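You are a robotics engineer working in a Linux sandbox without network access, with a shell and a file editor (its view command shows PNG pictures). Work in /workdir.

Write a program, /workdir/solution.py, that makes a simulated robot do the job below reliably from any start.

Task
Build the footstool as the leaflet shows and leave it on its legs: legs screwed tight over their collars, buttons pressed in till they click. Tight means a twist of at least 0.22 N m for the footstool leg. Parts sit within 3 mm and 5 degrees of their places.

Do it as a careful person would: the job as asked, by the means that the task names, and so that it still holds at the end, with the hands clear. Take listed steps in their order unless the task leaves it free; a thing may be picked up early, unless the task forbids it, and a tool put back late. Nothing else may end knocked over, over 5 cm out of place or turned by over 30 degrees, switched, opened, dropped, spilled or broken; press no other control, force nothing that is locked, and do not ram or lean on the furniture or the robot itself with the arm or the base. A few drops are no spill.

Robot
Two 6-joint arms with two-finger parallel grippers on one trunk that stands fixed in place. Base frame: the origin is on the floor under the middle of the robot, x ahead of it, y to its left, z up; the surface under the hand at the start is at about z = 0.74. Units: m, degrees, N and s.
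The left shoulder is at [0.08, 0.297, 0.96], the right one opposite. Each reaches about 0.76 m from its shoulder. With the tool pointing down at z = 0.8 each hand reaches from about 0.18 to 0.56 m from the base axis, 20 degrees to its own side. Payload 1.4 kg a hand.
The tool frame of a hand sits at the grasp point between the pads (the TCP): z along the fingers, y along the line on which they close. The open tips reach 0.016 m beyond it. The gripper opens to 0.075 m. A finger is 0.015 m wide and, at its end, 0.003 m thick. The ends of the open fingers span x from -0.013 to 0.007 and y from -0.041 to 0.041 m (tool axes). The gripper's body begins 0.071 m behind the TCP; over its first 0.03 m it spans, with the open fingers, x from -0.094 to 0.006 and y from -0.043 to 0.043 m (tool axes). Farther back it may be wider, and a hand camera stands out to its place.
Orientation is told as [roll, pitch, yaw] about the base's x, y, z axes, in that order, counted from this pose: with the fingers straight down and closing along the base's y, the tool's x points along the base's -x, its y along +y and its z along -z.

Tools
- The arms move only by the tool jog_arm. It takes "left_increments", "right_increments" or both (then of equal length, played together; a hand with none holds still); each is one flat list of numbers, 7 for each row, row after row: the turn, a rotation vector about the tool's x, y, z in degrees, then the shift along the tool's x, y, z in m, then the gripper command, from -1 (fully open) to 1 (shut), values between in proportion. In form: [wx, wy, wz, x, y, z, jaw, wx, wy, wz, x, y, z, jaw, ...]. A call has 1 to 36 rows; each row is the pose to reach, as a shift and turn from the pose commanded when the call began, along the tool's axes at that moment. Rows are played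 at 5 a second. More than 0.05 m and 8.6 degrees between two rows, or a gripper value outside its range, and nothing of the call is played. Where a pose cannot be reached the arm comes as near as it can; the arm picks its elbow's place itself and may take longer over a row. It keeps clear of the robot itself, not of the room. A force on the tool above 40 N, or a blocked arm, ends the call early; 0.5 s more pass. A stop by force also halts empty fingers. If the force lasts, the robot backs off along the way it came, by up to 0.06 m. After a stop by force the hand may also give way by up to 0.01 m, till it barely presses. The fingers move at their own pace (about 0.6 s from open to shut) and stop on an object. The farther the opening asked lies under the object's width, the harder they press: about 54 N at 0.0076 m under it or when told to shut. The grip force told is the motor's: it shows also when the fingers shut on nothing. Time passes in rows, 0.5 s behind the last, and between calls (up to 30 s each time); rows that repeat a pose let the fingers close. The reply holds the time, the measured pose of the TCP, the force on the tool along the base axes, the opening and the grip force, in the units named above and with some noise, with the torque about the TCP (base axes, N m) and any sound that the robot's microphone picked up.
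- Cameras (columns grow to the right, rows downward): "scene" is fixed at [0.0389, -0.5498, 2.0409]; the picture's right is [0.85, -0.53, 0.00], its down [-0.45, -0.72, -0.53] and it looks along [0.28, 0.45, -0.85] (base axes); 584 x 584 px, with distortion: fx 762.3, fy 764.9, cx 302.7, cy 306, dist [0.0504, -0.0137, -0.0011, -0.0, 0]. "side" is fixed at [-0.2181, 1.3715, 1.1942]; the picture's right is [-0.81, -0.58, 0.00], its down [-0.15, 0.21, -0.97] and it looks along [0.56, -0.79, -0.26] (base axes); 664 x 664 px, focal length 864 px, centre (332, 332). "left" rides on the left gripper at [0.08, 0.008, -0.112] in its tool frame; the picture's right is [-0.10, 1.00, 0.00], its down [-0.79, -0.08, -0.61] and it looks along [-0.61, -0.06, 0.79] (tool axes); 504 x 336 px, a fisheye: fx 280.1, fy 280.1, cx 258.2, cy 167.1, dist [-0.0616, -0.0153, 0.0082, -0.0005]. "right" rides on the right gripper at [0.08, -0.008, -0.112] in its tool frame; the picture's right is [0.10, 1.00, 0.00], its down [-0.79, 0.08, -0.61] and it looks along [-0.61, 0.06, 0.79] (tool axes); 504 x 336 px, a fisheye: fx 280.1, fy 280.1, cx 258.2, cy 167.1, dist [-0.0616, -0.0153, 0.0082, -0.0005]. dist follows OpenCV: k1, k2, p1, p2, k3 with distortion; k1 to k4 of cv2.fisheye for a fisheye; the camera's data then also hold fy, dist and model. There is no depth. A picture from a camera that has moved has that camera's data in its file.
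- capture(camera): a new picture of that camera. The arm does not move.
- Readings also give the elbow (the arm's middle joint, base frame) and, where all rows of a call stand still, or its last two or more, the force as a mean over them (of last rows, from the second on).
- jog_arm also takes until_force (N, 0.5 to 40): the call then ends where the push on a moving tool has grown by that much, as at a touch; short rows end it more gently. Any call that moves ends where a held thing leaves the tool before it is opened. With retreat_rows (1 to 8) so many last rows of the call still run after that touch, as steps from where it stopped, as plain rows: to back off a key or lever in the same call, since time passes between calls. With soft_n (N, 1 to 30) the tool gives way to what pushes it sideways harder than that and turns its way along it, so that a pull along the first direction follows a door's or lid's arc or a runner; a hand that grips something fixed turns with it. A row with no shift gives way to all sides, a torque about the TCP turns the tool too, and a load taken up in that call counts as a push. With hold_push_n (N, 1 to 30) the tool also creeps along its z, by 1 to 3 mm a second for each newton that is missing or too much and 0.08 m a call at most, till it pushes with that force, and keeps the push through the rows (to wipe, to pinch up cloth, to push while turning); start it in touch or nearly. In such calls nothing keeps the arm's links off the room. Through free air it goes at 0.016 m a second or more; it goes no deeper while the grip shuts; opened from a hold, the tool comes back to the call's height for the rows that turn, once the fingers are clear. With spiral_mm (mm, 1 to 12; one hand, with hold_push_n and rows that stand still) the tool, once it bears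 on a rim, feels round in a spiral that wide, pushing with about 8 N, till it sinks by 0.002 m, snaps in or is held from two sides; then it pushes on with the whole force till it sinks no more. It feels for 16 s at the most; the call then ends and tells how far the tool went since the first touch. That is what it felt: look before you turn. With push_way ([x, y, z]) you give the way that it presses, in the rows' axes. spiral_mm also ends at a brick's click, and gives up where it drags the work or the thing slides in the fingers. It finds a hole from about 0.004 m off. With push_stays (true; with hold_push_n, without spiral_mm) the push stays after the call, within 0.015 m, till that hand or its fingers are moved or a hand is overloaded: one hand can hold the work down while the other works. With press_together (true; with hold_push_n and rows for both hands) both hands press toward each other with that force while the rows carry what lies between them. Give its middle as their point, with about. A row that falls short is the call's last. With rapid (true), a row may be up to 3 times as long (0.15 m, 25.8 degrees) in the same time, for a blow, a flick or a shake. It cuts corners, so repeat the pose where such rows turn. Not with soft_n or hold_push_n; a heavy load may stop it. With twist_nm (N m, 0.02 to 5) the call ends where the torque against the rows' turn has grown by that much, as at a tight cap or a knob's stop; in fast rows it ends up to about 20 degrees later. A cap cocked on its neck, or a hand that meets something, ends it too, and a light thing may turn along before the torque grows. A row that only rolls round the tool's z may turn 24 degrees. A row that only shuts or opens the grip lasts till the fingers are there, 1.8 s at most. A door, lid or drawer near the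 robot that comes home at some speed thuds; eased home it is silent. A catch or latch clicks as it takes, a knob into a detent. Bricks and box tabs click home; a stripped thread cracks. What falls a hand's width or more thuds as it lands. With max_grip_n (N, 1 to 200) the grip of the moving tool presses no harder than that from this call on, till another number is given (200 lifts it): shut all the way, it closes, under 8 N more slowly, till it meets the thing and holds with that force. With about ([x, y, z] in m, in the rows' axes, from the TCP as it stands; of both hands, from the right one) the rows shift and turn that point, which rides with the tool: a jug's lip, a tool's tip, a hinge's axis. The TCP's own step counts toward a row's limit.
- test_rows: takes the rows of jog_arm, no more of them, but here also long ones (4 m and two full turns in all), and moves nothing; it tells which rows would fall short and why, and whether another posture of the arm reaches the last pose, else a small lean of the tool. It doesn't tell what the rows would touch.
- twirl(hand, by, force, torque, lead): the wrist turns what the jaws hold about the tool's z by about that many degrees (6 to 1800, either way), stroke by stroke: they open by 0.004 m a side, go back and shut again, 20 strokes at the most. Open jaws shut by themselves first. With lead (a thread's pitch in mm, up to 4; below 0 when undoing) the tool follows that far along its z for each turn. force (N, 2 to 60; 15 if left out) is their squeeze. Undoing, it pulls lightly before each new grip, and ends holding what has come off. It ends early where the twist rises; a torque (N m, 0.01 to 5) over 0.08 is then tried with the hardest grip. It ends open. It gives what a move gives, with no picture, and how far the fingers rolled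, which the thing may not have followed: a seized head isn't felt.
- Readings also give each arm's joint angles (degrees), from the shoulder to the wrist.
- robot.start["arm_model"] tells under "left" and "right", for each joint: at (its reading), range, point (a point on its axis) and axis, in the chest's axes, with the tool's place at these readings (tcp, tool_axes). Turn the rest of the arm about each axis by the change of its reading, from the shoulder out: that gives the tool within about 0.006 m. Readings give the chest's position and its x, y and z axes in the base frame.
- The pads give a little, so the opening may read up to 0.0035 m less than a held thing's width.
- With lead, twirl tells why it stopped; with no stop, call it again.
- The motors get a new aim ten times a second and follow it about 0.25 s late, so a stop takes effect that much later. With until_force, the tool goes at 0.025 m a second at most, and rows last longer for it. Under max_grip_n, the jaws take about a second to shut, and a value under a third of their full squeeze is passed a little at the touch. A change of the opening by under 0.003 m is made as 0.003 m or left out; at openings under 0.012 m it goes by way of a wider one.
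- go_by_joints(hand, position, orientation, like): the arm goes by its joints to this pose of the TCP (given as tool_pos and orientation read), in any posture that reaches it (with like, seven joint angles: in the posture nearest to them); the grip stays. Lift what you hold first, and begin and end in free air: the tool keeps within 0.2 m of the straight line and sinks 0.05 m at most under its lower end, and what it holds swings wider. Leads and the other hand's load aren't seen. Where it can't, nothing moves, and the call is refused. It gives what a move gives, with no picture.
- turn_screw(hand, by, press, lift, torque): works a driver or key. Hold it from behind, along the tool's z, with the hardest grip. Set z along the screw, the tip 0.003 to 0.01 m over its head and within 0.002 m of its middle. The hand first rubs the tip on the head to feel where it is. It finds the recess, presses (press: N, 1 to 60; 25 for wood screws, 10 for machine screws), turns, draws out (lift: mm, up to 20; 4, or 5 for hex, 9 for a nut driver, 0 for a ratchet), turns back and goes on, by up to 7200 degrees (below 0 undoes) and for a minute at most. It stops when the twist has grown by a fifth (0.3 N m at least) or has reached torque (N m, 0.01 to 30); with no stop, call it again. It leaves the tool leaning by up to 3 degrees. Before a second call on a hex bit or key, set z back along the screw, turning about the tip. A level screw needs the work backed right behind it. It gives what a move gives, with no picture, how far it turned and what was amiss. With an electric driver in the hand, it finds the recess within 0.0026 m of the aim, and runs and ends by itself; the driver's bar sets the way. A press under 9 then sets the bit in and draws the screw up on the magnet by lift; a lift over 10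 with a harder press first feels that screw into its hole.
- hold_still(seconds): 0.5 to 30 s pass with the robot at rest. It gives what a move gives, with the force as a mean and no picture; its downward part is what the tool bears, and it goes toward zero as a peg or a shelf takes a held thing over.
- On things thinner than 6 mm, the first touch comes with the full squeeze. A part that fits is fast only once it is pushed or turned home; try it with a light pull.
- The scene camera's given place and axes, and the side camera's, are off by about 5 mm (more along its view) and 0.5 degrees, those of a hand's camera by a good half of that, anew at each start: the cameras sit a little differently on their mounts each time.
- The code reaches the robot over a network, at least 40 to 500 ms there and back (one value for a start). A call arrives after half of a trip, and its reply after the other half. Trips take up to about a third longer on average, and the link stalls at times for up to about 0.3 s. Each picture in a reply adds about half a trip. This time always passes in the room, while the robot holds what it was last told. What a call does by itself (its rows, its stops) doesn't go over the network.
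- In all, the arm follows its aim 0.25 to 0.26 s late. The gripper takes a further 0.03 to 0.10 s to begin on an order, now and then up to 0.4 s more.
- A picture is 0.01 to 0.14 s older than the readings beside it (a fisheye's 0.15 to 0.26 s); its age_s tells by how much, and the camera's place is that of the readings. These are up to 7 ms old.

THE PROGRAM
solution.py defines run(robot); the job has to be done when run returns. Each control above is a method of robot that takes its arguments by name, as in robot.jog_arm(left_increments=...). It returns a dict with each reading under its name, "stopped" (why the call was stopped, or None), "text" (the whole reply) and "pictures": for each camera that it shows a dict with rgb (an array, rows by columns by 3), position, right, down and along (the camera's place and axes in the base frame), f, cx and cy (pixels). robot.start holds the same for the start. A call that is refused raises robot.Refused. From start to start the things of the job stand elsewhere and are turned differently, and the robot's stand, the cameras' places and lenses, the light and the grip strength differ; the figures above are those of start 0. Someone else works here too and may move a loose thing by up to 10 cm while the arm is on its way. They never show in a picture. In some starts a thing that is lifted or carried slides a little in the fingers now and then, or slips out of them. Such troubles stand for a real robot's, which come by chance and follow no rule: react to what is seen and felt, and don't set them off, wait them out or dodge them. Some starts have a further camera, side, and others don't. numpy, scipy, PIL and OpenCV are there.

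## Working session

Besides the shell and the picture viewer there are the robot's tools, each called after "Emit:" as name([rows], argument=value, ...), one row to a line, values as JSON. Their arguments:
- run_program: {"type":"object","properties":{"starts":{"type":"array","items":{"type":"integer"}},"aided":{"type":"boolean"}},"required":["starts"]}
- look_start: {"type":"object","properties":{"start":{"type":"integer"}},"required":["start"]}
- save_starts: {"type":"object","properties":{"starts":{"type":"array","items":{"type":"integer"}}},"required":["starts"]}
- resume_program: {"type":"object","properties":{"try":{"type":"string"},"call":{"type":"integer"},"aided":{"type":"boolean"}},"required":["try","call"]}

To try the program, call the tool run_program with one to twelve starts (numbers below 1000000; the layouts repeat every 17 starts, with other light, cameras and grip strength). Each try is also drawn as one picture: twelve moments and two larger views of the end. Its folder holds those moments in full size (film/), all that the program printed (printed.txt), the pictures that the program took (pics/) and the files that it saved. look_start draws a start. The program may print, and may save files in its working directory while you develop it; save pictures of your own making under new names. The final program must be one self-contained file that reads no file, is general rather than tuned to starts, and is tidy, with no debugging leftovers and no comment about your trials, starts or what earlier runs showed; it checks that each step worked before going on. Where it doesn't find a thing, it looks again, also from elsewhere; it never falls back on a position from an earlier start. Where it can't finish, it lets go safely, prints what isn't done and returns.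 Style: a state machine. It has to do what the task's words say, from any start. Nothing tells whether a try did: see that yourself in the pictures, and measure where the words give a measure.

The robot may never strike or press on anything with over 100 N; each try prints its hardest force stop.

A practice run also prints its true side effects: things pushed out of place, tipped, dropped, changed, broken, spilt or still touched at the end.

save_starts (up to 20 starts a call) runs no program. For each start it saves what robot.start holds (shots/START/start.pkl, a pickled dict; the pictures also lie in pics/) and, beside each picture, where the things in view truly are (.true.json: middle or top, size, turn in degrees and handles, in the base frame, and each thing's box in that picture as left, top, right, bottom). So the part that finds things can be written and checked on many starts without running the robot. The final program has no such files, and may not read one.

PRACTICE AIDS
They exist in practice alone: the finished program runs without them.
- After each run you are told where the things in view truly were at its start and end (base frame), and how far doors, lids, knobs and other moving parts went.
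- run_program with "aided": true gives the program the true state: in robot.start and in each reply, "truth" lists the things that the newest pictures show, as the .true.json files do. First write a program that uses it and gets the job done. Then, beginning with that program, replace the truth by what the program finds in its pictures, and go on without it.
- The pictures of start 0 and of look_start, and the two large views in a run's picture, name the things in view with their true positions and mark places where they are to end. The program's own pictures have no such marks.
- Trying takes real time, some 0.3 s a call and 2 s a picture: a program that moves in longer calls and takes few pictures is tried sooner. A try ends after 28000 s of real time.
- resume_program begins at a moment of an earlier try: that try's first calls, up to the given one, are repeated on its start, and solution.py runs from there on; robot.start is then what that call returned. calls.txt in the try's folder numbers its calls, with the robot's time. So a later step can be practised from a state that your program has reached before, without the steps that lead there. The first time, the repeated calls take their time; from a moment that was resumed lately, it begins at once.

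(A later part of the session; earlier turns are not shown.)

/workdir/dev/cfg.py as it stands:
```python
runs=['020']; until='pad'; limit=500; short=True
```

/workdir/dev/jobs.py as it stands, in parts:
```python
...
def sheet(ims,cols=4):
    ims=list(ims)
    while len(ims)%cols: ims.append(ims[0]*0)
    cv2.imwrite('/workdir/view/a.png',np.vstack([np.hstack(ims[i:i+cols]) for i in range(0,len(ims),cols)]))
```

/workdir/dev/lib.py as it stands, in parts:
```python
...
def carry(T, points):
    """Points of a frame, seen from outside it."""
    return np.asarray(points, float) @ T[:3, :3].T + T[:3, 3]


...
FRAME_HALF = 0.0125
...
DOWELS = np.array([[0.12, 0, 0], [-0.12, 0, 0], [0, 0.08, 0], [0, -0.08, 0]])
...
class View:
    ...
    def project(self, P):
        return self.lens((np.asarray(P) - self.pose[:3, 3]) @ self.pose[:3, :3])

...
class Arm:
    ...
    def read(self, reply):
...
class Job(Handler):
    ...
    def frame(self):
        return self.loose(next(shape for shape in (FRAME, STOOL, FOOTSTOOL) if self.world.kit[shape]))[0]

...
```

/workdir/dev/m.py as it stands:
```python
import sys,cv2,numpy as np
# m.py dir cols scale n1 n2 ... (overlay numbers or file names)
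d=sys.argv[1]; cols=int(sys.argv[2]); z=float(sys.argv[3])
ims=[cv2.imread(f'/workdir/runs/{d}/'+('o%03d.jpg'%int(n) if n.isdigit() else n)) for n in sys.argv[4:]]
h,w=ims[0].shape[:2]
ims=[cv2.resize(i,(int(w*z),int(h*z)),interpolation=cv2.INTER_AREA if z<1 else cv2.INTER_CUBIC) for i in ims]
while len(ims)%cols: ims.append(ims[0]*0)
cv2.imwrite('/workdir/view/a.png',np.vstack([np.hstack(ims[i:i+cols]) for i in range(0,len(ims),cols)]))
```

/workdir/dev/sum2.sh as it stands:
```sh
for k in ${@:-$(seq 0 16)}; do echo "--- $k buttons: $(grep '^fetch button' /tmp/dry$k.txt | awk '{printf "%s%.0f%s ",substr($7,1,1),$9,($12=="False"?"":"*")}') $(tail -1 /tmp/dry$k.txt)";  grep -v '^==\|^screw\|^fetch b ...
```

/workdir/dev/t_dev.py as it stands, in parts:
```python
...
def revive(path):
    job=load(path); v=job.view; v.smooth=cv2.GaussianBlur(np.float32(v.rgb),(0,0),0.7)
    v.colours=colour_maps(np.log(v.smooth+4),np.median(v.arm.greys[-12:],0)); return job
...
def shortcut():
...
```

```bash
cd /workdir; cat runs/022_start1/log.txt | cut -c1-170
```

```text
=== turn_over call 326 t 579 cpu 1
shift stool at [0.414, 0.231, 0.753] left cost 3.0 pitch 170 [0.44 0.16 0.84] 38
 see 328 l [ 0.06 -0.48 -0.29] 
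  nudge [  1.08   0.83 -27.48]
grasp miss [1.39 0.55 0.17]
grip 0.04 59.0
lifted [-6.76  1.26 33.76  0.16  1.77 -0.08] [ -0.2  -0.5 -11. ] [ 0.17 -0.14 -0.24 -0.37 -0.08 -0.02]
 see 334 l [-0.12  0.03 -0.09] sto:1.00/1
seen [-7.2   1.08 32.94 -0.03  1.53  0.05]
 see 337 l [-1.42 -0.72  0.37] sto:0.99/1
put down [-0.49 -0.91  0.92 -0.3  -0.38 -0.53] [ 1.1  0.7 -4.5]
let down 10 [ 5.56 -8.02 -0.49  4.47  3.89  0.25] [0.9 0.7 3.8]
 see 349 l [ 0.46  0.57 -0.32] 
released [ 0.14  1.7  -0.41  0.08  0.13  0.28]
=== turn_over call 350 t 631 cpu 6
shift stool at [0.44, 0.163, 0.84] left cost 6.4 pitch 90 [0.44 0.21 0.89] 30
 see 352 l [ 0.01 -0.02 -0.89] 
  nudge [  3.5   -4.38 -24.71]
  nudge [  0.51  -1.28 -25.12]
grasp miss [-0.48 -0.33 -1.25]
grip 0.0248 59.0
lifted [ 3.12 -2.17 38.51 -0.4  -0.6  -0.06] [ -0.4   1.  -11.8] [ 0.   -0.06  0.22 -0.2  -0.26 -0.35]
 see 359 l [-0.14  0.5   0.3 ] sto:0.98/0
seen [ 2.42 -1.75 39.04 -0.32 -0.69 -0.07]
 see 362 l [ 0.22 -0.02  0.88] sto:0.96/7
put down [-1.02 -0.46 -0.36 -0.54 -0.16 -0.32] [-0.5 -0.2 -6.4]
let down 10 [  6.95 -14.43   7.5    5.07   3.11   0.18] [2.2 0.3 3.3]
 see 374 l [0.25 0.46 0.  ] 
released [-0.23 -1.66 -0.01 -0.01 -0.03  0.13]
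=== turn_over call 375 t 691 cpu 21
rest 4.421794637903058 [0.12 0.42 0.51 3.38]
=== slats call 376 t 693 cpu 21
fetch slat at [0.408, 0.592, 0.801] left cost 0.6 pitch 28 False
 see 378 l [ 2.17 -0.4  -0.71] sla:0.98/45 !pad:0.45/-1
  nudge [  7.17   0.94 -15.17]
  nudge [  1.5    0.57 -15.43]
  nudge [  1.45   0.69 -15.37]
  nudge [  0.37   0.66 -15.51]
grasp miss [-0.93 -0.05  0.  ]
grip 0.0389 58.9
lifted [ 6.29  2.8  35.83  0.39 -0.88 -0.04] [-1.6 -0.7 -1.8] [-0.04 -0.2   0.14 -0.14 -0.26 -0.14]
 see 386 l [ 0.3  -0.04  0.77] !pad:0.15/-1 sla:0.97/1
seen [ 6.46  2.8  35.64  0.45 -1.42 -0.01]
 see 388 l [-0.99  1.77 -0.97] sla:1.00/1
 see 391 l [ 0.29  0.06 -0.02] sla:0.97/0
in hand [ -3.28  -0.08 -14.38] lean 0.4
  nudge [  0.59   0.1  -13.65]
  nudge [  0.16   0.02 -13.69]
  feel [ 0.19 -0.06  4.19] [ 1.9 -0.4  3.2]
  feel [-0.65  0.01  0.37] [4.9 0.7 0.4]
lowered [-0.32 -0.16  0.81 -0.15 -0.61 -0.31] [-2.7 -0.1  1.5]
 see 399 l [-0.23  0.05  0.24] 
released [-0.08 -0.27  0.    0.07  0.04 -0.26]
=== slats call 400 t 730 cpu 22
fetch slat at [0.335, 0.594, 0.801] left cost 0.3 pitch 20 False
 see 402 l [ 0.23 -0.83  0.17] 
  nudge [ -0.38   0.89 -17.89]
grasp miss [-0.92 -0.66  0.72]
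grip 0.0389 59.0
lifted [ 3.39  2.06 37.62  0.47 -0.44  0.07] [-0.3  0.2 -2.3] [ 0.15  0.06 -0.01 -0.32  0.31  0.01]
 see 407 l [-0.26  0.32 -0.09] sla:1.00/1
seen [ 2.86  2.68 36.53  0.67 -0.53  0.18]
 see 409 l [ 0.65 -0.36 -0.24] !col:0.36/-1 sla:0.97/2
 see 412 l [ 0.15  0.29 -0.07] !col:0.20/-1 sla:0.97/1
in hand [ -2.5   -0.15 -13.2 ] lean 0.2
  nudge [ -0.16  -0.   -16.19]
  feel [-0.4   0.14  0.4 ] [0.  0.4 2. ]
lowered [-0.67  0.14  0.85  0.14 -0.14 -0.34] [0.  0.2 0.9]
 see 418 l [-0.02  0.18  0.06] !col:0.42/-1
released [-0.62 -0.61 -0.17  0.03 -0.02 -0.13]
=== slats call 419 t 761 cpu 24
=== pad call 420 t 762 cpu 24
```

View /workdir/runs/022_start1/film.png

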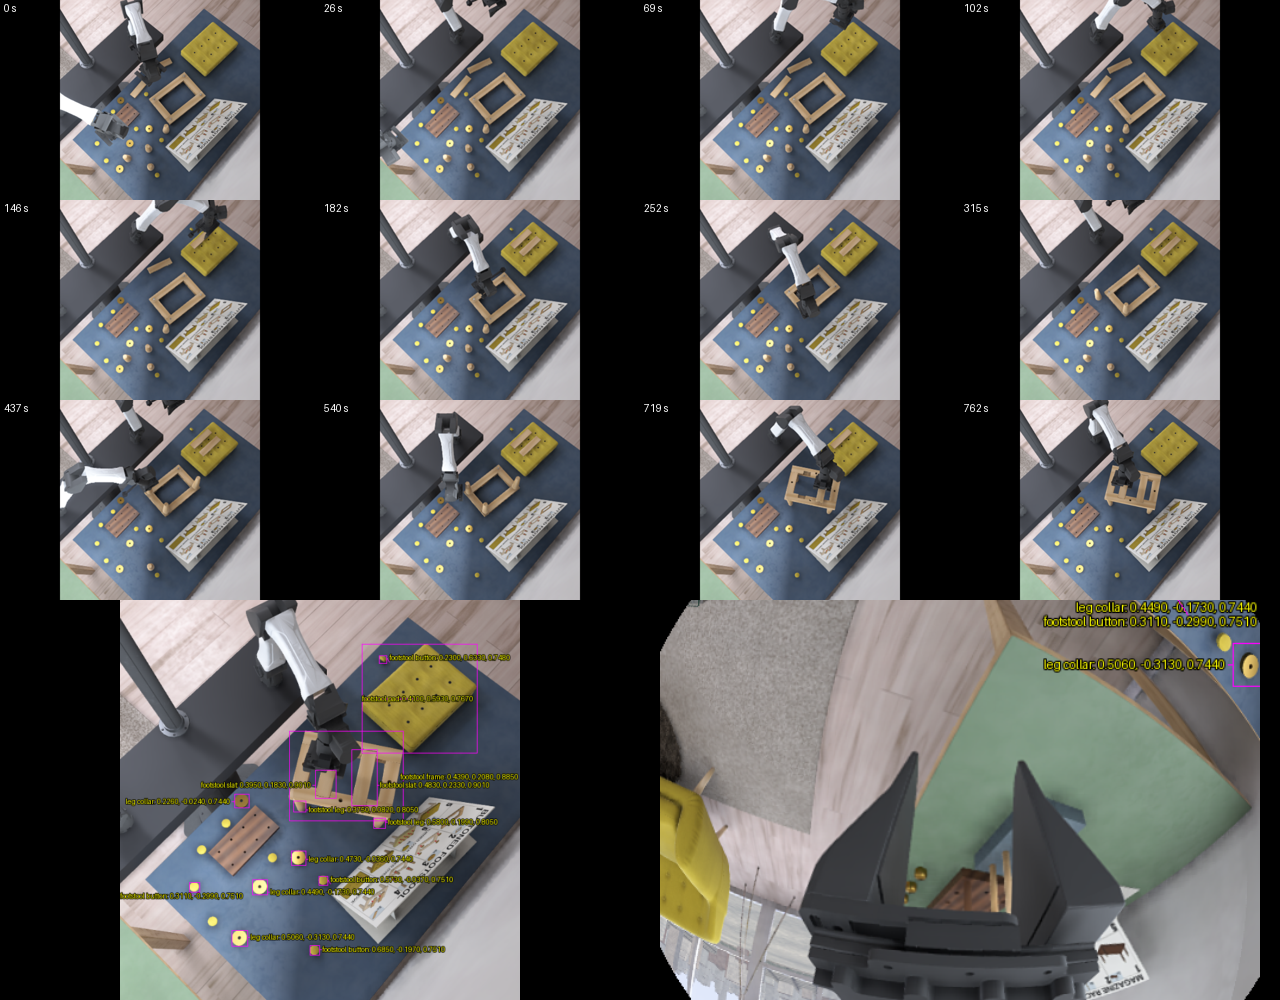

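```bash
cd /workdir/dev && head -5 ../runs/022_start1/calls.txt; tail -2 ../runs/022_start1/calls.txt; cat > /tmp/h.py <<'E'
exec(open('/workdir/dev/jobs.py').read())
shortcut()
ims=[]
for n in (388,399,409,418):
    j=revive('/workdir/runs/022_start1/look%d.pkl'%n); v=j.view; T=j.frame.pose
    xs,ys=np.arange(-.16,.16,.0005),np.arange(-.12,.12,.0005)
    P=np.stack(np.meshgrid(xs,ys),-1); P=np.dstack([P,np.full(P.shape[:2],FRAME_HALF)]).reshape(-1,3)
    u=v.project(carry(T,P)).reshape(len(ys),len(xs),2).astype(np.float32)
    im=cv2.remap(v.rgb,u[...,0],u[...,1],cv2.INTER_CUBIC)[...,::-1].copy()
    for d in DOWELS: cv2.circle(im,(int((d[0]+.16)/.0005),int((d[1]+.12)/.0005)),16,(0,255,0))
    ims.append(im)
sheet(ims,2)
E
python /tmp/h.py
```

```text
1 1.1 s hold_still
2 2.0 s go_by_joints
3 5.6 s jog_arm
4 6.5 s go_by_joints
5 8.3 s jog_arm
419 761.3 s hold_still
420 762.4 s hold_still
```

View /workdir/view/a.png

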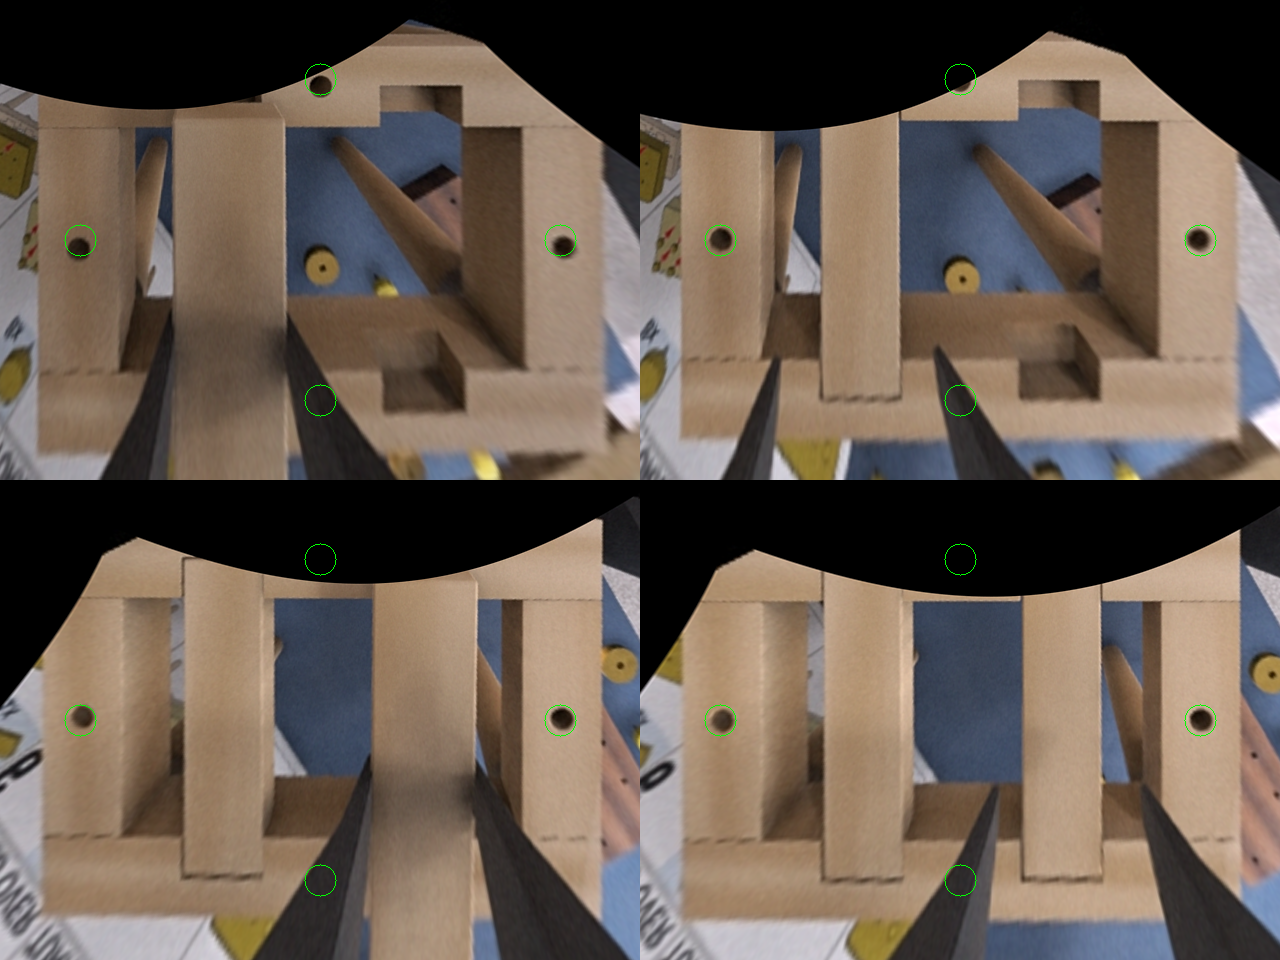

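```bash
cd /workdir/dev && time BEGIN=slats timeout 550 python fake.py 1 4; bash sum2.sh 1 4; cat src/25_trace.py src/30_world.py
```

```text
--- 1 buttons: l2 l1 l1 l1 l1 r2 r3* l0 r2* l0  == end cpu 23 t 472
slat left 0.6 pitch 28;slat left 0.3 pitch 20;pad left 2.1 pitch 72;
--- 4 buttons: l1 r2* l1 l1 l1 r2* l1 r1 r3 r1  == end cpu 17 t 469
slat left 0.4 pitch 20;slat left 0.3 pitch 20;pad left 2.4 pitch 72;


# ---------------------------------------------------------------- fitting a part's outline to a picture

def hidden(eye, P, bodies, margin):
    """Whether points lie behind any of these bodies, each a shape with its pose."""
    behind = np.zeros(len(P), bool)
    sight = unit(P - eye)
    for shape, T in bodies:
        near = ~behind & (norm(cross(T[:3, 3] - eye, sight)) < shape.radius + margin)
        if near.any():
            back = inv(T)
            own_eye, points = carry(back, eye), carry(back, P[near])
            behind[near] = np.any([solid.hides(own_eye, points, margin) for solid in shape.solids], 0)
    return behind


class Trace:
    """The outline that a shape should show at a pose, and how it must move to match the picture."""

    NOISE = 0.55

    def __init__(self, view, shape, T, others):
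        self.view, self.shape, self.start, self.others = view, shape, T, others
        self.twist, self.swell = np.zeros(6), 0.0
        self.match = self.foreign = self.bare = 0.0
        self.draw()

    def draw(self):
        """Work out the visible outline at the pose reached so far."""
        view, T = self.view, moved(self.start, self.twist)
        eye = view.pose[:3, 3]
        P, out, contour = self.shape.outline(carry(inv(T), eye))
        own = ~hidden(carry(inv(T), eye), P, [(self.shape, np.eye(4))] * (self.shape in (FRAME, STOOL, FOOTSTOOL)), -0.2 * MM)
        world = carry(T, P)
        shown = own & view.free(view.project(world))
        shown[shown] = ~hidden(eye, world[shown], self.others, 1.5 * MM)
        self.share = (shown & contour).sum() / max(1, (own & contour).sum())
        self.points, self.out, self.contour = P[shown], out[shown], contour[shown]
        holes = self.shape.holes[~hidden(eye, carry(T, self.shape.holes), self.others, 4 * MM)]
        self.holes = holes[unit(eye - carry(T, holes)) @ T[:3, 2] > 0.3]

    def linear(self):
        """Pixels of the outline, the way across it there, and how far a twist moves it that way."""
        T = moved(self.start, self.twist)
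        P, out = carry(T, self.points), self.out @ T[:3, :3].T
        pixels, G = self.view.slopes(P, T[:3, 3])
        along = np.einsum("nij,nj->ni", G[:, :, :3], cross(out, P - self.view.pose[:3, 3]))
        across = unit(along)[:, ::-1] * [1, -1]
        across *= np.sign(np.einsum("ni,nij,nj->n", across, G[:, :, :3], out))[:, None]
        return pixels, across, np.einsum("ni,nij->nj", across, G), G.mean(0)

    def slide(self, spread):
        """Shift the whole outline to where the part's colour fills it best."""
        pixels, across, _, G = self.linear()
        S = G @ spread @ G.T + np.eye(2)
        reach = min(45.0, 3.5 * np.sqrt(np.linalg.eigvalsh(S)[1]))
        some = np.flatnonzero(self.contour)[::1 + self.contour.sum() // 50]
        shifts = grid(*[np.linspace(-reach, reach, 2 * int(reach / 1.5) + 1)] * 2, [0])[:, :2]
        colours = self.view.colours
        image = (np.float32(colours["warm"]) + colours[self.shape.colour]) / 510
        inner, outer = (sample(image, shifts[:, None] + pixels[some] + k * across[some]) for k in (-2, 2))
        merit = (inner - outer).mean(1) - 0.012 * np.einsum("ni,ij,nj->n", shifts, np.linalg.inv(S), shifts)
        self.twist = spread @ G.T @ np.linalg.solve(S, shifts[merit.argmax()])

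    def edges(self, pixels, across, reach):
        """How far across the outline the likeliest edge lies at each point, and how clear it is."""
        offsets = np.arange(-reach - 1.5, reach + 1.51, 0.5)
        spots = pixels[:, None] + across[:, None] * offsets[:, None]
        rgb = sample(self.view.smooth, spots, cv2.INTER_CUBIC)
        change = (rgb[:, 3:] - rgb[:, :-3]) / 1.5
        cooling = np.maximum(0, change @ [-0.6, -0.4, 0.85]) * self.contour[:, None]
        strength = norm(change) / 1.7 + 2 * cooling
        offsets = offsets[1:-4] + 0.75
        before, here, after = strength[:, :-2], strength[:, 1:-1], strength[:, 2:]
        clear = np.minimum(here / (rgb[:, 2:-3].mean(2) + 25), 0.25) / 0.25
        if reach > 3:
            warm = self.view.shows("warm", spots)
            clear = clear * (0.5 + 0.5 * (warm[:, :-5] - warm[:, 5:]))
        clear = clear * (here >= before) * (here > after) * self.view.free(spots[:, 2:-3], 1)
        best = np.arange(len(pixels)), (clear * np.exp(-(offsets / reach) ** 2)).argmax(1)
        between = (after - before)[best] / (2 * here - before - after + 1e-6)[best].clip(1e-6) / 4
        return offsets[best[1]] + np.clip(between, -0.25, 0.25), ramp(clear[best], 0.08, 0.4)

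    def hole_misfits(self):
        """For the holes that show as dark spots: how a twist moves them, and how far off they are."""
        T, radius = moved(self.start, self.twist), self.shape.hole_radius
        patch = grid(*[np.linspace(-2.2, 2.2, 23) * radius] * 2, [0])
        rows, misfits = [np.zeros((0, 6))], [np.zeros(0)]
        for hole in self.holes:
            spots = self.view.project(carry(T, hole + patch))
            if self.view.free(spots).all():
                red = sample(self.view.smooth, spots)[:, 0] + 4
                dark = np.clip(0.72 - red / np.median(red), 0, 0.3)
                if dark.sum() > 3 and dark[norm(patch) > 2.1 * radius].sum() < 0.03 * dark.sum():
                    pixels, G = self.view.slopes(carry(T, [hole, hole + dark @ patch / dark.sum()]), T[:3, 3])
                    rows.append(G[0])
                    misfits.append(pixels[1] - pixels[0])
        return np.vstack(rows), np.concatenate(misfits)

    def fit(self, spread):
        """Fit the pose, which is known beforehand to within this covariance. Tells if it matches."""
        if self.contour.sum() < 8:
            return False
        self.slide(spread)
        prior = np.linalg.inv(np.pad(spread + 1e-9 * np.eye(6), (0, 1)) + np.diag([0] * 6 + [0.2 ** 2]))
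        for reach in (8, 5, 3, 2, 1.5) if self.shape.radius > 0.03 else (4, 3, 2, 1.5):
            if reach > 2:
                self.draw()
            if self.contour.sum() < 8:
                return False
            pixels, across, J, _ = self.linear()
            misfit, clear = self.edges(pixels + across * (self.swell * self.contour)[:, None], across, reach)
            crowding = np.sum(norm(pixels[:, None] - pixels) < 3, 1)
            trust = clear * np.where(self.contour, 1, 0.4 * (reach < 3)) / crowding + 1e-9
            J, noise, count = np.c_[J, self.contour], self.NOISE / np.sqrt(trust), len(pixels)
            if reach < 3:
                rows, more = self.hole_misfits()
                J, misfit = np.vstack([J, np.pad(rows, ((0, 0), (0, 1)))]), np.r_[misfit, more]
                noise = np.r_[noise * (3 if self.shape in (PAD, FOOTSTOOL) else 1), np.full(len(more), 0.25)]
            step, weights = robust_step(J, misfit, noise * max(1, reach / 2), prior,
                                        np.r_[self.twist, self.swell], reach * 0.7)
            self.twist, self.swell = self.twist + step[:6], self.swell + step[6]
        self.left = (misfit - J @ step)[:count]
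        inside = self.view.shows("table", pixels - 2.5 * across)[self.contour] < 0.5
        self.match = np.mean(inside & ((np.abs(self.left) < 1) & (clear > 0.1))[self.contour])
        self.bare = 1 - inside.mean()
        self.foreign = np.mean(self.view.shows("warm", pixels - 2.5 * across)[self.contour] < 0.35)
        self.summarise(J, weights, misfit - J @ step)
        return self.match > 0.55 and self.foreign < 0.35

    def summarise(self, J, weights, left):
        """Boil the fit down to six measurements of the twist, each with a noise of one."""
        info = J.T @ (J * weights[:, None])
        pull = J.T @ (weights * (left + J @ np.r_[self.twist, self.swell]))
        share = info[:6, 6] / (info[6, 6] + 0.2 ** -2)
        info, pull = info[:6, :6] - np.outer(share, info[6, :6]), pull[:6] - share * pull[6]
        blur = 0.12 * norm(self.start[:3, 3] - self.view.pose[:3, 3]) / self.view.focal[0] + 0.08 * MM
        floor = np.repeat([blur, blur / self.shape.radius], 3)
        strengths, ways = np.linalg.eigh(info * np.outer(floor, floor))
        strengths = np.maximum(strengths, 1e-9)
        gain = np.sqrt(strengths / (1 + strengths))
        self.rows = gain[:, None] * ways.T / floor
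        self.misfit = gain * (ways.T @ (pull * floor)) / strengths


# ---------------------------------------------------------------- what is known of the table

# The kinds of things, in the order in which a picture is searched for them, and how many there are at first.
KIT = {FRAME: 1, STOOL: 0, FOOTSTOOL: 0, RACK: 1, SLAT: 2, PAD: 1, LEG: 4, BUTTON: 8, COLLAR: 4}
RESTING = np.r_[4 * MM, 4 * MM, 0.25 * MM, 0.12 * DEG, 0.12 * DEG, 3 * DEG]
SEATED = np.r_[[0.6 * MM] * 3, [0.6 * DEG] * 3]
END_FOR_END = rz(np.array([0, np.pi]))


class World:
    """The parts, where they are believed to be, and how sure that is."""

    def __init__(self, arms):
        self.arms, self.parts, self.belief = arms, [], Belief()
        self.table, self.kit, self.stranded = None, dict(KIT), []
        self.fixtures = [(PLATFORM, np.eye(4))]

    def enter(self, errors):
        """Start an arm's estimate: amid its room, the fingertips lie near where they are read."""
        self.belief.forget(errors, errors.spread)
        middle = np.array([0.42, 0.26 * SIDE[errors.side], 0.88])
        posture = inverse(errors.side, pose(middle)), np.zeros(6)
        H = self.belief.effects([(errors, errors.hand_effects(middle, *posture)[:3])])
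        self.belief.update(H / (2 * MM), (middle - errors.hand(*posture)[:3, 3]) / (2 * MM))

    def add(self, shape, T, spread=RESTING):
        """Enter a part. If it is one that was lost from sight, what it bore comes back with it."""
        part = Part(shape, T)
        self.parts.append(part)
        self.belief.forget(part, spread)
        for rider in [rider for rider in self.stranded if rider.bearer.shape is shape]:
            part.local = T @ pose(R=END_FOR_END[int(T[:3, 0] @ rider.bearer.pose[:3, 0] < 0)])
            rider.bearer = part
            self.stranded.remove(rider)
            self.parts.append(rider)
            self.belief.forget(rider, SEATED)
        return part

    def remove(self, gone):
        self.parts = [part for part in self.parts if part not in gone]
        self.belief.drop(gone)

    def lose(self, part):
        self.stranded += self.family(part)
        self.remove([part] + self.family(part))

    def unite(self, part, shape):
        """From now on a part and all that it is joined to count as one, of this shape."""
        pieces = [part.bearer or part] + self.family(part.bearer or part)
        for piece in pieces:
            self.kit[piece.shape] -= 1
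        self.put(part, None, part.pose, SEATED)
        self.remove(set(pieces) - {part})
        part.shape = shape
        self.kit[shape] += 1

    def doubt(self, part, spread):
        """The part may have shifted and turned by this much along the base's axes."""
        axes = np.kron(np.eye(2), part.base()[:3, :3])
        self.belief.blur(part, axes.T @ np.diag(spread ** 2) @ axes)

    def of(self, shape):
        return [part for part in self.parts if part.shape is shape]

    def missing(self, shape):
        return self.kit[shape] - sum(part.shape is shape for part in self.parts + self.stranded)

    def bodies(self, *but):
        return [(part.shape, part.pose) for part in self.parts if part not in but]

    def family(self, item):
        """The parts that a hand or a part bears, and those that they bear."""
        borne = [part for part in self.parts if part.bearer is item]
        return borne + [more for part in borne for more in self.family(part)]

    def put(self, part, bearer, T, spread):
        """From now on the part is at this pose, give or take, and goes along with its bearer."""
        part.bearer = bearer
        part.local = inv(part.base()) @ T
        self.belief.forget(part, np.zeros(6))
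        self.doubt(part, spread)

    def effects(self, item, point):
        """How the values of the belief move a part or a hand, as a twist about a point."""
        if item is None:
            return []
        if isinstance(item, Arm):
            return [(item.errors, item.errors.hand_effects(point, item.q, item.slack, item.load_torques()))]
        own = lever(point - item.place) @ np.kron(np.eye(2), item.base()[:3, :3])
        return [(item, own)] + self.effects(item.bearer, point)

    def seen_from(self, view, part):
        own = (view.arm.errors, -lever(part.place - view.pose[:3, 3]) @ view.effects)
        return self.belief.effects([own] + self.effects(part, part.place))

    def observe(self, view):
        """Correct the belief by a picture, and note in the view which parts it shows and which it should."""
        self.belief.enter_posture(view)
        view.traces = {}  # DEV
        for part in sorted(self.parts, key=lambda part: (part.bearer in self.arms, list(KIT).index(part.shape))):
            self.match(view, part)

    def find_again(self, view, part, guesses, spread, least=0.7):
        """Look for a part at each of these poses, give or take. Tells whether it is at one of them."""
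        others, best = self.bodies(part, *self.family(part)) + self.fixtures, None
        for T in guesses:
            trace = Trace(view, part.shape, T, others)
            if trace.share > 0.3 and trace.fit(np.diag(spread ** 2)) and trace.match > (best.match if best else least):
                best = trace
        if best:
            self.put(part, part.bearer, moved(best.start, best.twist), spread)
        return bool(best) and self.match(view, part)

    def match(self, view, part):
        """Correct the belief by one part's outline, if the picture shows it about where it is expected."""
        view.locate()
        distance = norm(part.place - view.pose[:3, 3]) - part.shape.radius
        if distance > 0.55:
            return False
        large = part.shape.radius > 0.1
        trace = Trace(view, part.shape, part.pose, self.bodies(part) + self.fixtures)
        if trace.contour.sum() < 8 or trace.share < 0.3 and not large:
            return False
        H = self.seen_from(view, part)
        spread = H @ self.belief.P @ H.T
        view.traces[part] = trace  # DEV
        trace.ok = False  # DEV
        if trace.fit(2 * spread):
            S = trace.rows @ spread @ trace.rows.T + np.eye(6)
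            trace.surprise = trace.misfit @ np.linalg.solve(S, trace.misfit)
            if trace.surprise < 60:
                self.belief.update(trace.rows @ H, trace.misfit)
                view.locate()
                part.misses = 0
                view.seen[part] = trace.match
                view.missed.discard(part)
                trace.ok = True  # DEV
                return True
        view.missed.add(part)
        part.misses += bool(trace.share > (0.3 if large else 0.7) and distance < 0.36 and trace.bare > 0.4)
        return False
real	0m23.523s
user	0m39.706s
sys	0m0.297s
```

```bash
cd /workdir && echo "runs=['022']; until=None; limit=700; short=True" > dev/cfg.py
```

```text
(no output)
```

Emit:
resume_program(try="022_start1", call=420, aided=true)

```text
start 1: the program ran to its end; ended at 1293 s after 306 calls; force stops 0; side effects: stool pad is still touched; picture: runs/023_start1/film.png
truly, at the start (base frame, m): footstool frame middle [0.472, 0.217, 0.762], turned 81.0 degrees; leg collar middle [0.449, -0.173, 0.744], turned -176.0 degrees; leg collar middle [0.473, -0.036, 0.744], turned 10.0 degrees; leg collar middle [0.506, -0.313, 0.744], turned 70.0 degrees; leg collar middle [0.226, -0.024, 0.744], turned 70.0 degrees; footstool slat middle [0.248, 0.305, 0.746], turned 159.0 degrees; footstool slat middle [0.255, 0.122, 0.746], turned 4.0 degrees; footstool pad middle [0.41, 0.593, 0.767], turned -93.0 degrees; footstool leg middle [0.501, -0.241, 0.805], turned -52.0 degrees; footstool leg middle [0.553, 0.024, 0.805], turned -103.0 degrees; footstool leg middle [0.552, -0.123, 0.805], turned 89.0 degrees; footstool leg middle [0.628, -0.189, 0.805], turned 89.0 degrees; footstool button middle [0.316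, 0.107, 0.751], turned 38.0 degrees; footstool button middle [0.311, -0.299, 0.751], turned -86.0 degrees; footstool button middle [0.685, -0.197, 0.751], turned 143.0 degrees; footstool button middle [0.573, -0.037, 0.751], turned 45.0 degrees
truly, at the end (base frame, m): footstool frame middle [0.438, 0.211, 0.885], turned 29.0 degrees; leg collar middle [0.449, -0.173, 0.744], turned -176.0 degrees; leg collar middle [0.473, -0.036, 0.744], turned 10.0 degrees; leg collar middle [0.506, -0.313, 0.744], turned 70.0 degrees; leg collar middle [0.226, -0.024, 0.744], turned 70.0 degrees; footstool slat middle [0.482, 0.234, 0.901], turned 28.0 degrees; footstool slat middle [0.394, 0.187, 0.901], turned 28.0 degrees; footstool pad middle [0.44, 0.212, 0.94], turned -151.0 degrees; footstool leg middle [0.372, 0.086, 0.805], turned -23.0 degrees; footstool leg middle [0.297, 0.223, 0.805], turned -137.0 degrees; footstool leg middle [0.505, 0.335, 0.805], turned 134.0 degrees; footstool leg middle [0.579, 0.198, 0.805], turned 151.0 degrees; footstool button middle [0.23, 0.633, 0.748], turned 154.0 degrees; footstool button middle [0.311, -0.299, 0.751], turned -86.0 degrees; footstool button middle [0.685, -0.197, 0.751], turned 143.0 degrees; footstool button middle [0.573, -0.037, 0.751], turned 45.0 degrees
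resumed /workdir/runs/022_start1/state_420_762.4.pkl 0.0085
ended ('pad', 726, 1293.3) t 1293.3 real 705 cpu 21
```

```bash
cd /workdir; grep -v nudge runs/023_start1/log.txt | cut -c1-200 | head -90
```

```text
=== pad call 421 t 764 cpu 1
fetch pad at [0.409, 0.591, 0.772] left cost 3.4 pitch 72 False
 see 423 l [ 0.64 -0.4  -0.58] but:0.70/29
grasp miss [ 0.27 -2.5   4.4 ]
grip 0.0454 59.1
lifted [23.23  0.63 46.51  0.74 18.84  0.68] [ 0.5  2.9 -6.7] [-0.18 -0.28 -0.05  0.32  0.32 -0.22]
 see 433 l [-0.16  0.01  0.48] pad:1.00/1
seen [27.16  2.08 45.    4.07 16.7   4.73]
 see 435 r [-0.59 -0.07  0.05] 
 see 437 l [ 0.07 -0.07  0.23] pad:0.96/1
 see 438 r [-0.13  0.37  0.26] 
pad [ 5.01 -1.9  42.61  0.74  1.02  0.55] in hand [ 3.05  4.65 -7.55 -0.32 -5.22 -2.63] [ 3.7  1.9 -6.1] true [ 7.  0. 84.] yaw 0 tilt 1
 see 442 l [-0.47 -0.7  -0.33] pad:0.83/1
 see 443 r [-0.15  0.17  0.31] 
pad [-0.44 -1.59 22.42  0.55  1.18 -0.2 ] in hand [ 3.34  5.2  -8.07 -0.64 -5.3  -2.37] [ 1.4  0.8 -6.1] true [ 1.  0. 64.] yaw 0 tilt 1
 see 445 l [-0.12 -0.09  0.49] pad:0.68/4
 see 446 r [ 0.02 -0.02 -0.01] !pad:0.45/-1
pad: the pad at [0.438, 0.207, 0.945] is not seen as expected
=== pad call 447 t 809 cpu 5
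 see 451 l [-0.8   0.44  0.2 ] pad:0.92/1
put down [-0.1  -1.31 -0.27  0.71 -0.39 -0.57] [-1.4 -3.1 -1.4]
let down 9 [ 5.3   0.05  9.52  1.52  7.14 -0.01] [-1.  -2.8  2.5]
 see 463 l [ 0.42 -0.2  -0.89] 
released [-11.28   0.2    0.86   0.12   0.01   3.81]
fetch pad at [0.397, 0.59, 0.773] left cost 4.2 pitch 72 False
 see 468 l [-0.47  1.55  0.92] but:0.82/35
grasp miss [ 0.91 -2.17  4.16]
grip 0.0448 58.7
lifted [19.89  8.92 53.28  1.1  18.49  0.76] [ 0.5  2.1 -6.5] [ 0.05  0.21 -0.06 -0.1  -0.09 -0.22]
 see 480 l [ 0.21 -0.74 -0.26] pad:0.96/6
seen [27.   16.78 50.22  3.1  17.79  2.94]
 see 482 r [ 0.2  -0.59 -0.43] 
 see 484 l [-0.01 -0.05 -0.07] pad:0.92/1
 see 485 r [-0.32 -0.02  0.25] 
pad [ 1.29 -0.08 42.97 -0.49  1.3   0.85] in hand [  8.39   3.8  -12.39  -0.29  -3.31  -2.01] [-2.3 -0.9 -1.7] true [ 3.  2. 84.] yaw 1 tilt 2
 see 488 l [-0.22 -0.06  0.02] pad:0.82/2
 see 489 r [-0.01  0.06  0.31] 
pad [ 0.5  -0.81 24.08  1.    1.16  0.17] in hand [  8.16   4.13 -12.57  -0.21  -3.38  -1.72] [-2.9 -0.5 -1.7] true [ 3.  1. 66.] yaw 0 tilt 2
 see 493 l [-0.07  0.14  0.47] pad:0.81/3
 see 494 r [-0.02  0.09  0.25] 
pad [ 0.52 -1.87 15.1   1.35  0.54 -0.07] in hand [  8.01   4.08 -12.77  -0.27  -3.38  -1.64] [-1.1 -0.4 -2.4] true [ 3.  1. 57.] yaw 0 tilt 2
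bearing [ 1.03 -0.26  9.41  0.76  0.85 -0.04] true [ 3.  1. 51.] yaw 0 tilt 1
rubbed [-2.46 -1.04  1.91  1.32  0.66 -0.63] true [ 1. -1. 43.] yaw 0 tilt 2
 see 502 l [-0.3  -0.31  0.08] pad:0.89/3
 see 503 r [-0.02  0.35  0.64] pad:0.82/39
pad [-4.07 -2.97 -0.93  0.65 -0.59  0.09] in hand [  7.24   4.71 -13.21  -0.14  -3.63  -1.62] [-2.6 -0.9  2.5] true [ 0.  0. 41.] yaw 0 tilt 1
 see 505 l [0.26 0.   0.15] pad:0.96/5
 see 506 r [0.06 0.1  0.31] 
pad [-3.29 -1.09 19.5   0.68 -0.86 -0.71] in hand [  6.78   4.55 -13.1   -0.04  -3.69  -1.61] [-1.  -1.1 -6.4] true [ 1.  0. 61.] yaw 0 tilt 1
 see 509 l [0.51 0.77 0.25] pad:1.00/4
 see 510 r [0.08 0.01 0.24] 
pad [ 1.81 -0.1  23.85  1.24  1.02  0.37] in hand [  6.74   4.43 -12.86  -0.07  -3.7   -1.72] [ 0.3  0.8 -3. ] true [ 6.  2. 65.] yaw 1 tilt 2
 see 514 l [ 0.11  0.02 -0.18] pad:1.00/3
 see 515 r [0.03 0.06 0.18] 
pad [ 1.46 -0.7  13.94  1.27  0.96  0.41] in hand [  6.51   4.13 -12.76  -0.11  -3.69  -1.66] [-2.2 -0.3 -2.2] true [ 6.  1. 55.] yaw 1 tilt 2
bearing [ 0.16 -0.54 10.03  1.5  -0.11 -0.32] true [ 4.  1. 51.] yaw 0 tilt 1
rubbed [ 0.01 -0.53  9.89  1.19  0.37 -0.4 ] true [ 5.  0. 51.] yaw 0 tilt 1
 see 523 l [-0.16  0.06  0.6 ] pad:1.00/3
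 see 524 r [-0.01  0.22  0.32] 
pad [-1.32 -1.29  8.86 -0.32 -0.18  0.1 ] in hand [  6.08   4.27 -12.96   0.03  -3.79  -1.57] [-1.1  0.3  5.8] true [ 5.  1. 50.] yaw -1 tilt 0
 see 526 l [-0.06  0.05 -0.12] pad:1.00/3
 see 527 r [-0.02  0.13  0.12] 
pad [-1.32  0.28 18.03  0.61 -1.23 -0.62] in hand [  5.78   3.9  -13.07   0.04  -3.84  -1.53] [-1.  -0.2 -6.8] true [ 5.  3. 59.] yaw -1 tilt 1
 see 531 l [-0.07  0.22 -0.28] pad:1.00/2
 see 532 r [0.03 0.02 0.06] 
pad [ 0.56 -0.12 23.47  1.11  0.95  0.2 ] in hand [  5.78   3.63 -12.9    0.01  -3.95  -1.46] [-0.2  0.8 -6.2] true [ 7.  3. 64.] yaw 0 tilt 1
 see 534 l [0.05 0.1  0.19] pad:1.00/1
 see 535 r [0.01 0.02 0.06] 
pad [ 0.8  -0.01 13.78  1.16  0.84  0.18] in hand [  5.8    3.5  -12.83  -0.06  -3.93  -1.59] [-2.9 -0.8 -1.5] true [ 7.  3. 54.] yaw 0 tilt 1
bearing [ 0.94  0.08 10.8   1.32  0.53  0.12] true [ 7.  3. 52.] yaw 0 tilt 1
rubbed [ 1.64  0.28 10.32  0.97  0.94  0.19] true [ 8.  2. 51.] yaw -1 tilt 1
 see 540 l [-0.02  0.06  0.47] pad:1.00/1
 see 541 r [-0.03  0.17  0.08] 
pad [ 0.48 -1.21  9.28  0.03 -0.16 -0.01] in hand [  5.4    3.41 -12.98   0.02  -3.89  -1.56] [-3.9 -2.6  3.1] true [ 7.  2. 50.] yaw 0 tilt 0
 see 543 l [-0.05  0.04 -0.44] pad:1.00/1
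 see 544 r [-0.    0.07  0.03] 
pad [-0.51 -1.62 15.82  0.74 -0.7   0.05] in hand [  5.21   3.26 -12.98   0.04  -3.95  -1.56] [ 1.7  0.5 -6. ] true [ 6.  2. 56.] yaw 0 tilt 1
 see 548 l [-0.    0.05  0.04] pad:1.00/1
 see 549 r [-0.    0.04 -0.01] 
pad [ 0.42 -0.7  23.65  1.34  0.71 -0.15] in hand [  5.11   3.06 -12.92  -0.    -3.94  -1.42] [-2.8 -1.8 -2. ] true [ 7.  3. 64.] yaw 0 tilt 2
 see 552 l [ 0.01  0.04 -0.  ] pad:1.00/1
 see 553 r [0.01 0.   0.01] 
pad [ 1.23 -0.41 14.36  1.19  1.14  0.22] in hand [  5.21   3.04 -12.82   0.04  -4.04  -1.49] [ 0.7  0.4 -2.1] true [ 8.  4. 54.] yaw 0 tilt 2
bearing [ 1.45  0.33 10.07  0.65  0.78  0.12] true [ 8.  4. 51.] yaw 0 tilt 1
rubbed [ 1.34  1.08 10.74  0.7   0.69 -0.26] true [ 8.  5. 51.] yaw -1 tilt 1
 see 558 l [-0.03  0.24  0.52] pad:1.00/1
 see 559 r [ 0.05  0.02 -0.04] 
pad [-0.02  2.23 10.22 -0.35 -0.22 -0.11] in hand [  5.01   2.88 -12.67  -0.03  -4.    -1.44] [-0.8  0.4  6.6] true [ 7.  5. 50.] yaw -1 tilt 0
pad: the dowels of the pad at [0.44, 0.212, 0.948] do not go in
=== pad call 561 t 1009 cpu 12
```

```bash
cd /workdir/dev && python m.py ../runs/023_start1 2 0.75 502 503 558 559; grep -v nudge ../runs/023_start1/log.txt | cut -c1-200 | sed -n '91,200p' | grep -v '^ see' | cut -c1-50,118-200 | head -70
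```

```text
put down [-1.38 -1.9   1.22  0.4   0.24 -0.12] [-0
let down 9 [3.73 2.97 8.93 0.95 7.31 0.6 ] [-0.9 -
released [-16.19   1.82   0.34   0.05   0.03   4.2
fetch pad at [0.38, 0.59, 0.774] left cost 5.3 pit
grasp miss [0.96 1.36 6.03]
grip 0.0443 58.5
lifted [22.98  8.6  54.92 -0.69 18.09  1.01] [-0.2
seen [21.55  7.44 55.51 -0.16 17.52 -2.24]
pad [ 1.84  2.25 48.59 -1.31 -1.15 -0.25] in hand . 90.] yaw -1 tilt 2
pad [ 1.5  -0.64 22.4   1.66  0.72  0.39] in hand . 64.] yaw 0 tilt 2
pad [-1.22 -1.55 13.89  0.94  1.05 -0.32] in hand . 55.] yaw -1 tilt 1
bearing [ 1.07 -0.62  9.52  0.51  0.8   0.08] true
rubbed [-0.06 -0.88  9.8   0.57  0.85 -0.25] true 
pad [-1.93 -0.32  8.89 -0.54 -0.07  0.14] in hand 0.] yaw 0 tilt 1
pad [-0.77  0.53 18.53 -0.01 -0.29 -0.17] in hand . 60.] yaw 0 tilt 0
pad [-1.2  -2.59 22.17  1.46  0.64 -0.29] in hand . 63.] yaw 0 tilt 2
pad [-0.28 -1.97 13.36  1.65  0.45 -0.27] in hand . 54.] yaw 0 tilt 2
bearing [ 0.9  -0.22 10.19  0.62  0.96  0.08] true
rubbed [ 0.42  1.88 10.52  0.7   0.72 -0.07] true 
pad [-0.48  2.69  9.3  -0.44 -0.03  0.07] in hand . 50.] yaw 0 tilt 0
pad [-0.19  2.77 19.53  0.33 -0.24  0.26] in hand . 60.] yaw 1 tilt 0
pad [ 1.69 -1.39 23.62  1.48  0.95  0.29] in hand . 64.] yaw 1 tilt 2
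pad [-0.37 -2.12 13.05  1.19  0.66 -0.29] in hand . 53.] yaw 0 tilt 1
bearing [ 0.25 -0.93 10.87  1.04  0.72 -0.08] true
rubbed [ 0.28  1.13 10.88  0.6   1.02 -0.09] true 
pad [ 0.13  1.4   9.92 -0.38 -0.05 -0.16] in hand . 50.] yaw -1 tilt 0
pad [ 2.32  1.64 20.4   0.52 -0.02  0.77] in hand . 60.] yaw 0 tilt 0
pad [ 0.7  -0.02 23.73  1.13  0.79  0.22] in hand . 64.] yaw 0 tilt 1
pad [ 1.08 -1.2  13.4   1.44  0.3   0.06] in hand . 53.] yaw -1 tilt 1
bearing [ 0.8  -0.64 11.03  0.62  0.87  0.02] true
rubbed [-0.44  1.01 10.86  0.48  0.75 -0.56] true 
pad [-1.38  1.96 10.63 -0.57 -0.15 -0.25] in hand 0.] yaw -1 tilt 1
pad: the dowels of the pad at [0.439, 0.211, 0.949
=== pad call 678 t 1212 cpu 18
put down [ 1.23  2.24  2.95  0.29 -0.26 -0.04] [-0
let down 8 [ 3.16  1.44 15.78 -0.2   8.01 -0.82] [
released [-15.44  -4.3    0.25   0.05   0.03   3.2
fetch pad at [0.366, 0.588, 0.774] left cost 8.3 p
grasp miss [-0.43 -0.81  5.81]
grip 0.0443 59.3
lifted [22.7  10.88 55.26 -1.68 18.03  0.81] [ 0.2
seen [21.26  9.08 55.52 -1.45 17.53 -1.64]
pad [ 1.28 -1.1  46.33 -0.54 -0.27 -0.82] in hand . 87.] yaw -1 tilt 1
pad [ 0.45 -2.5  22.43  0.76  0.38 -0.49] in hand . 64.] yaw -1 tilt 1
pad: the pad at [0.438, 0.209, 0.945] is not seen 
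=== pad call 726 t 1293 cpu 21
```

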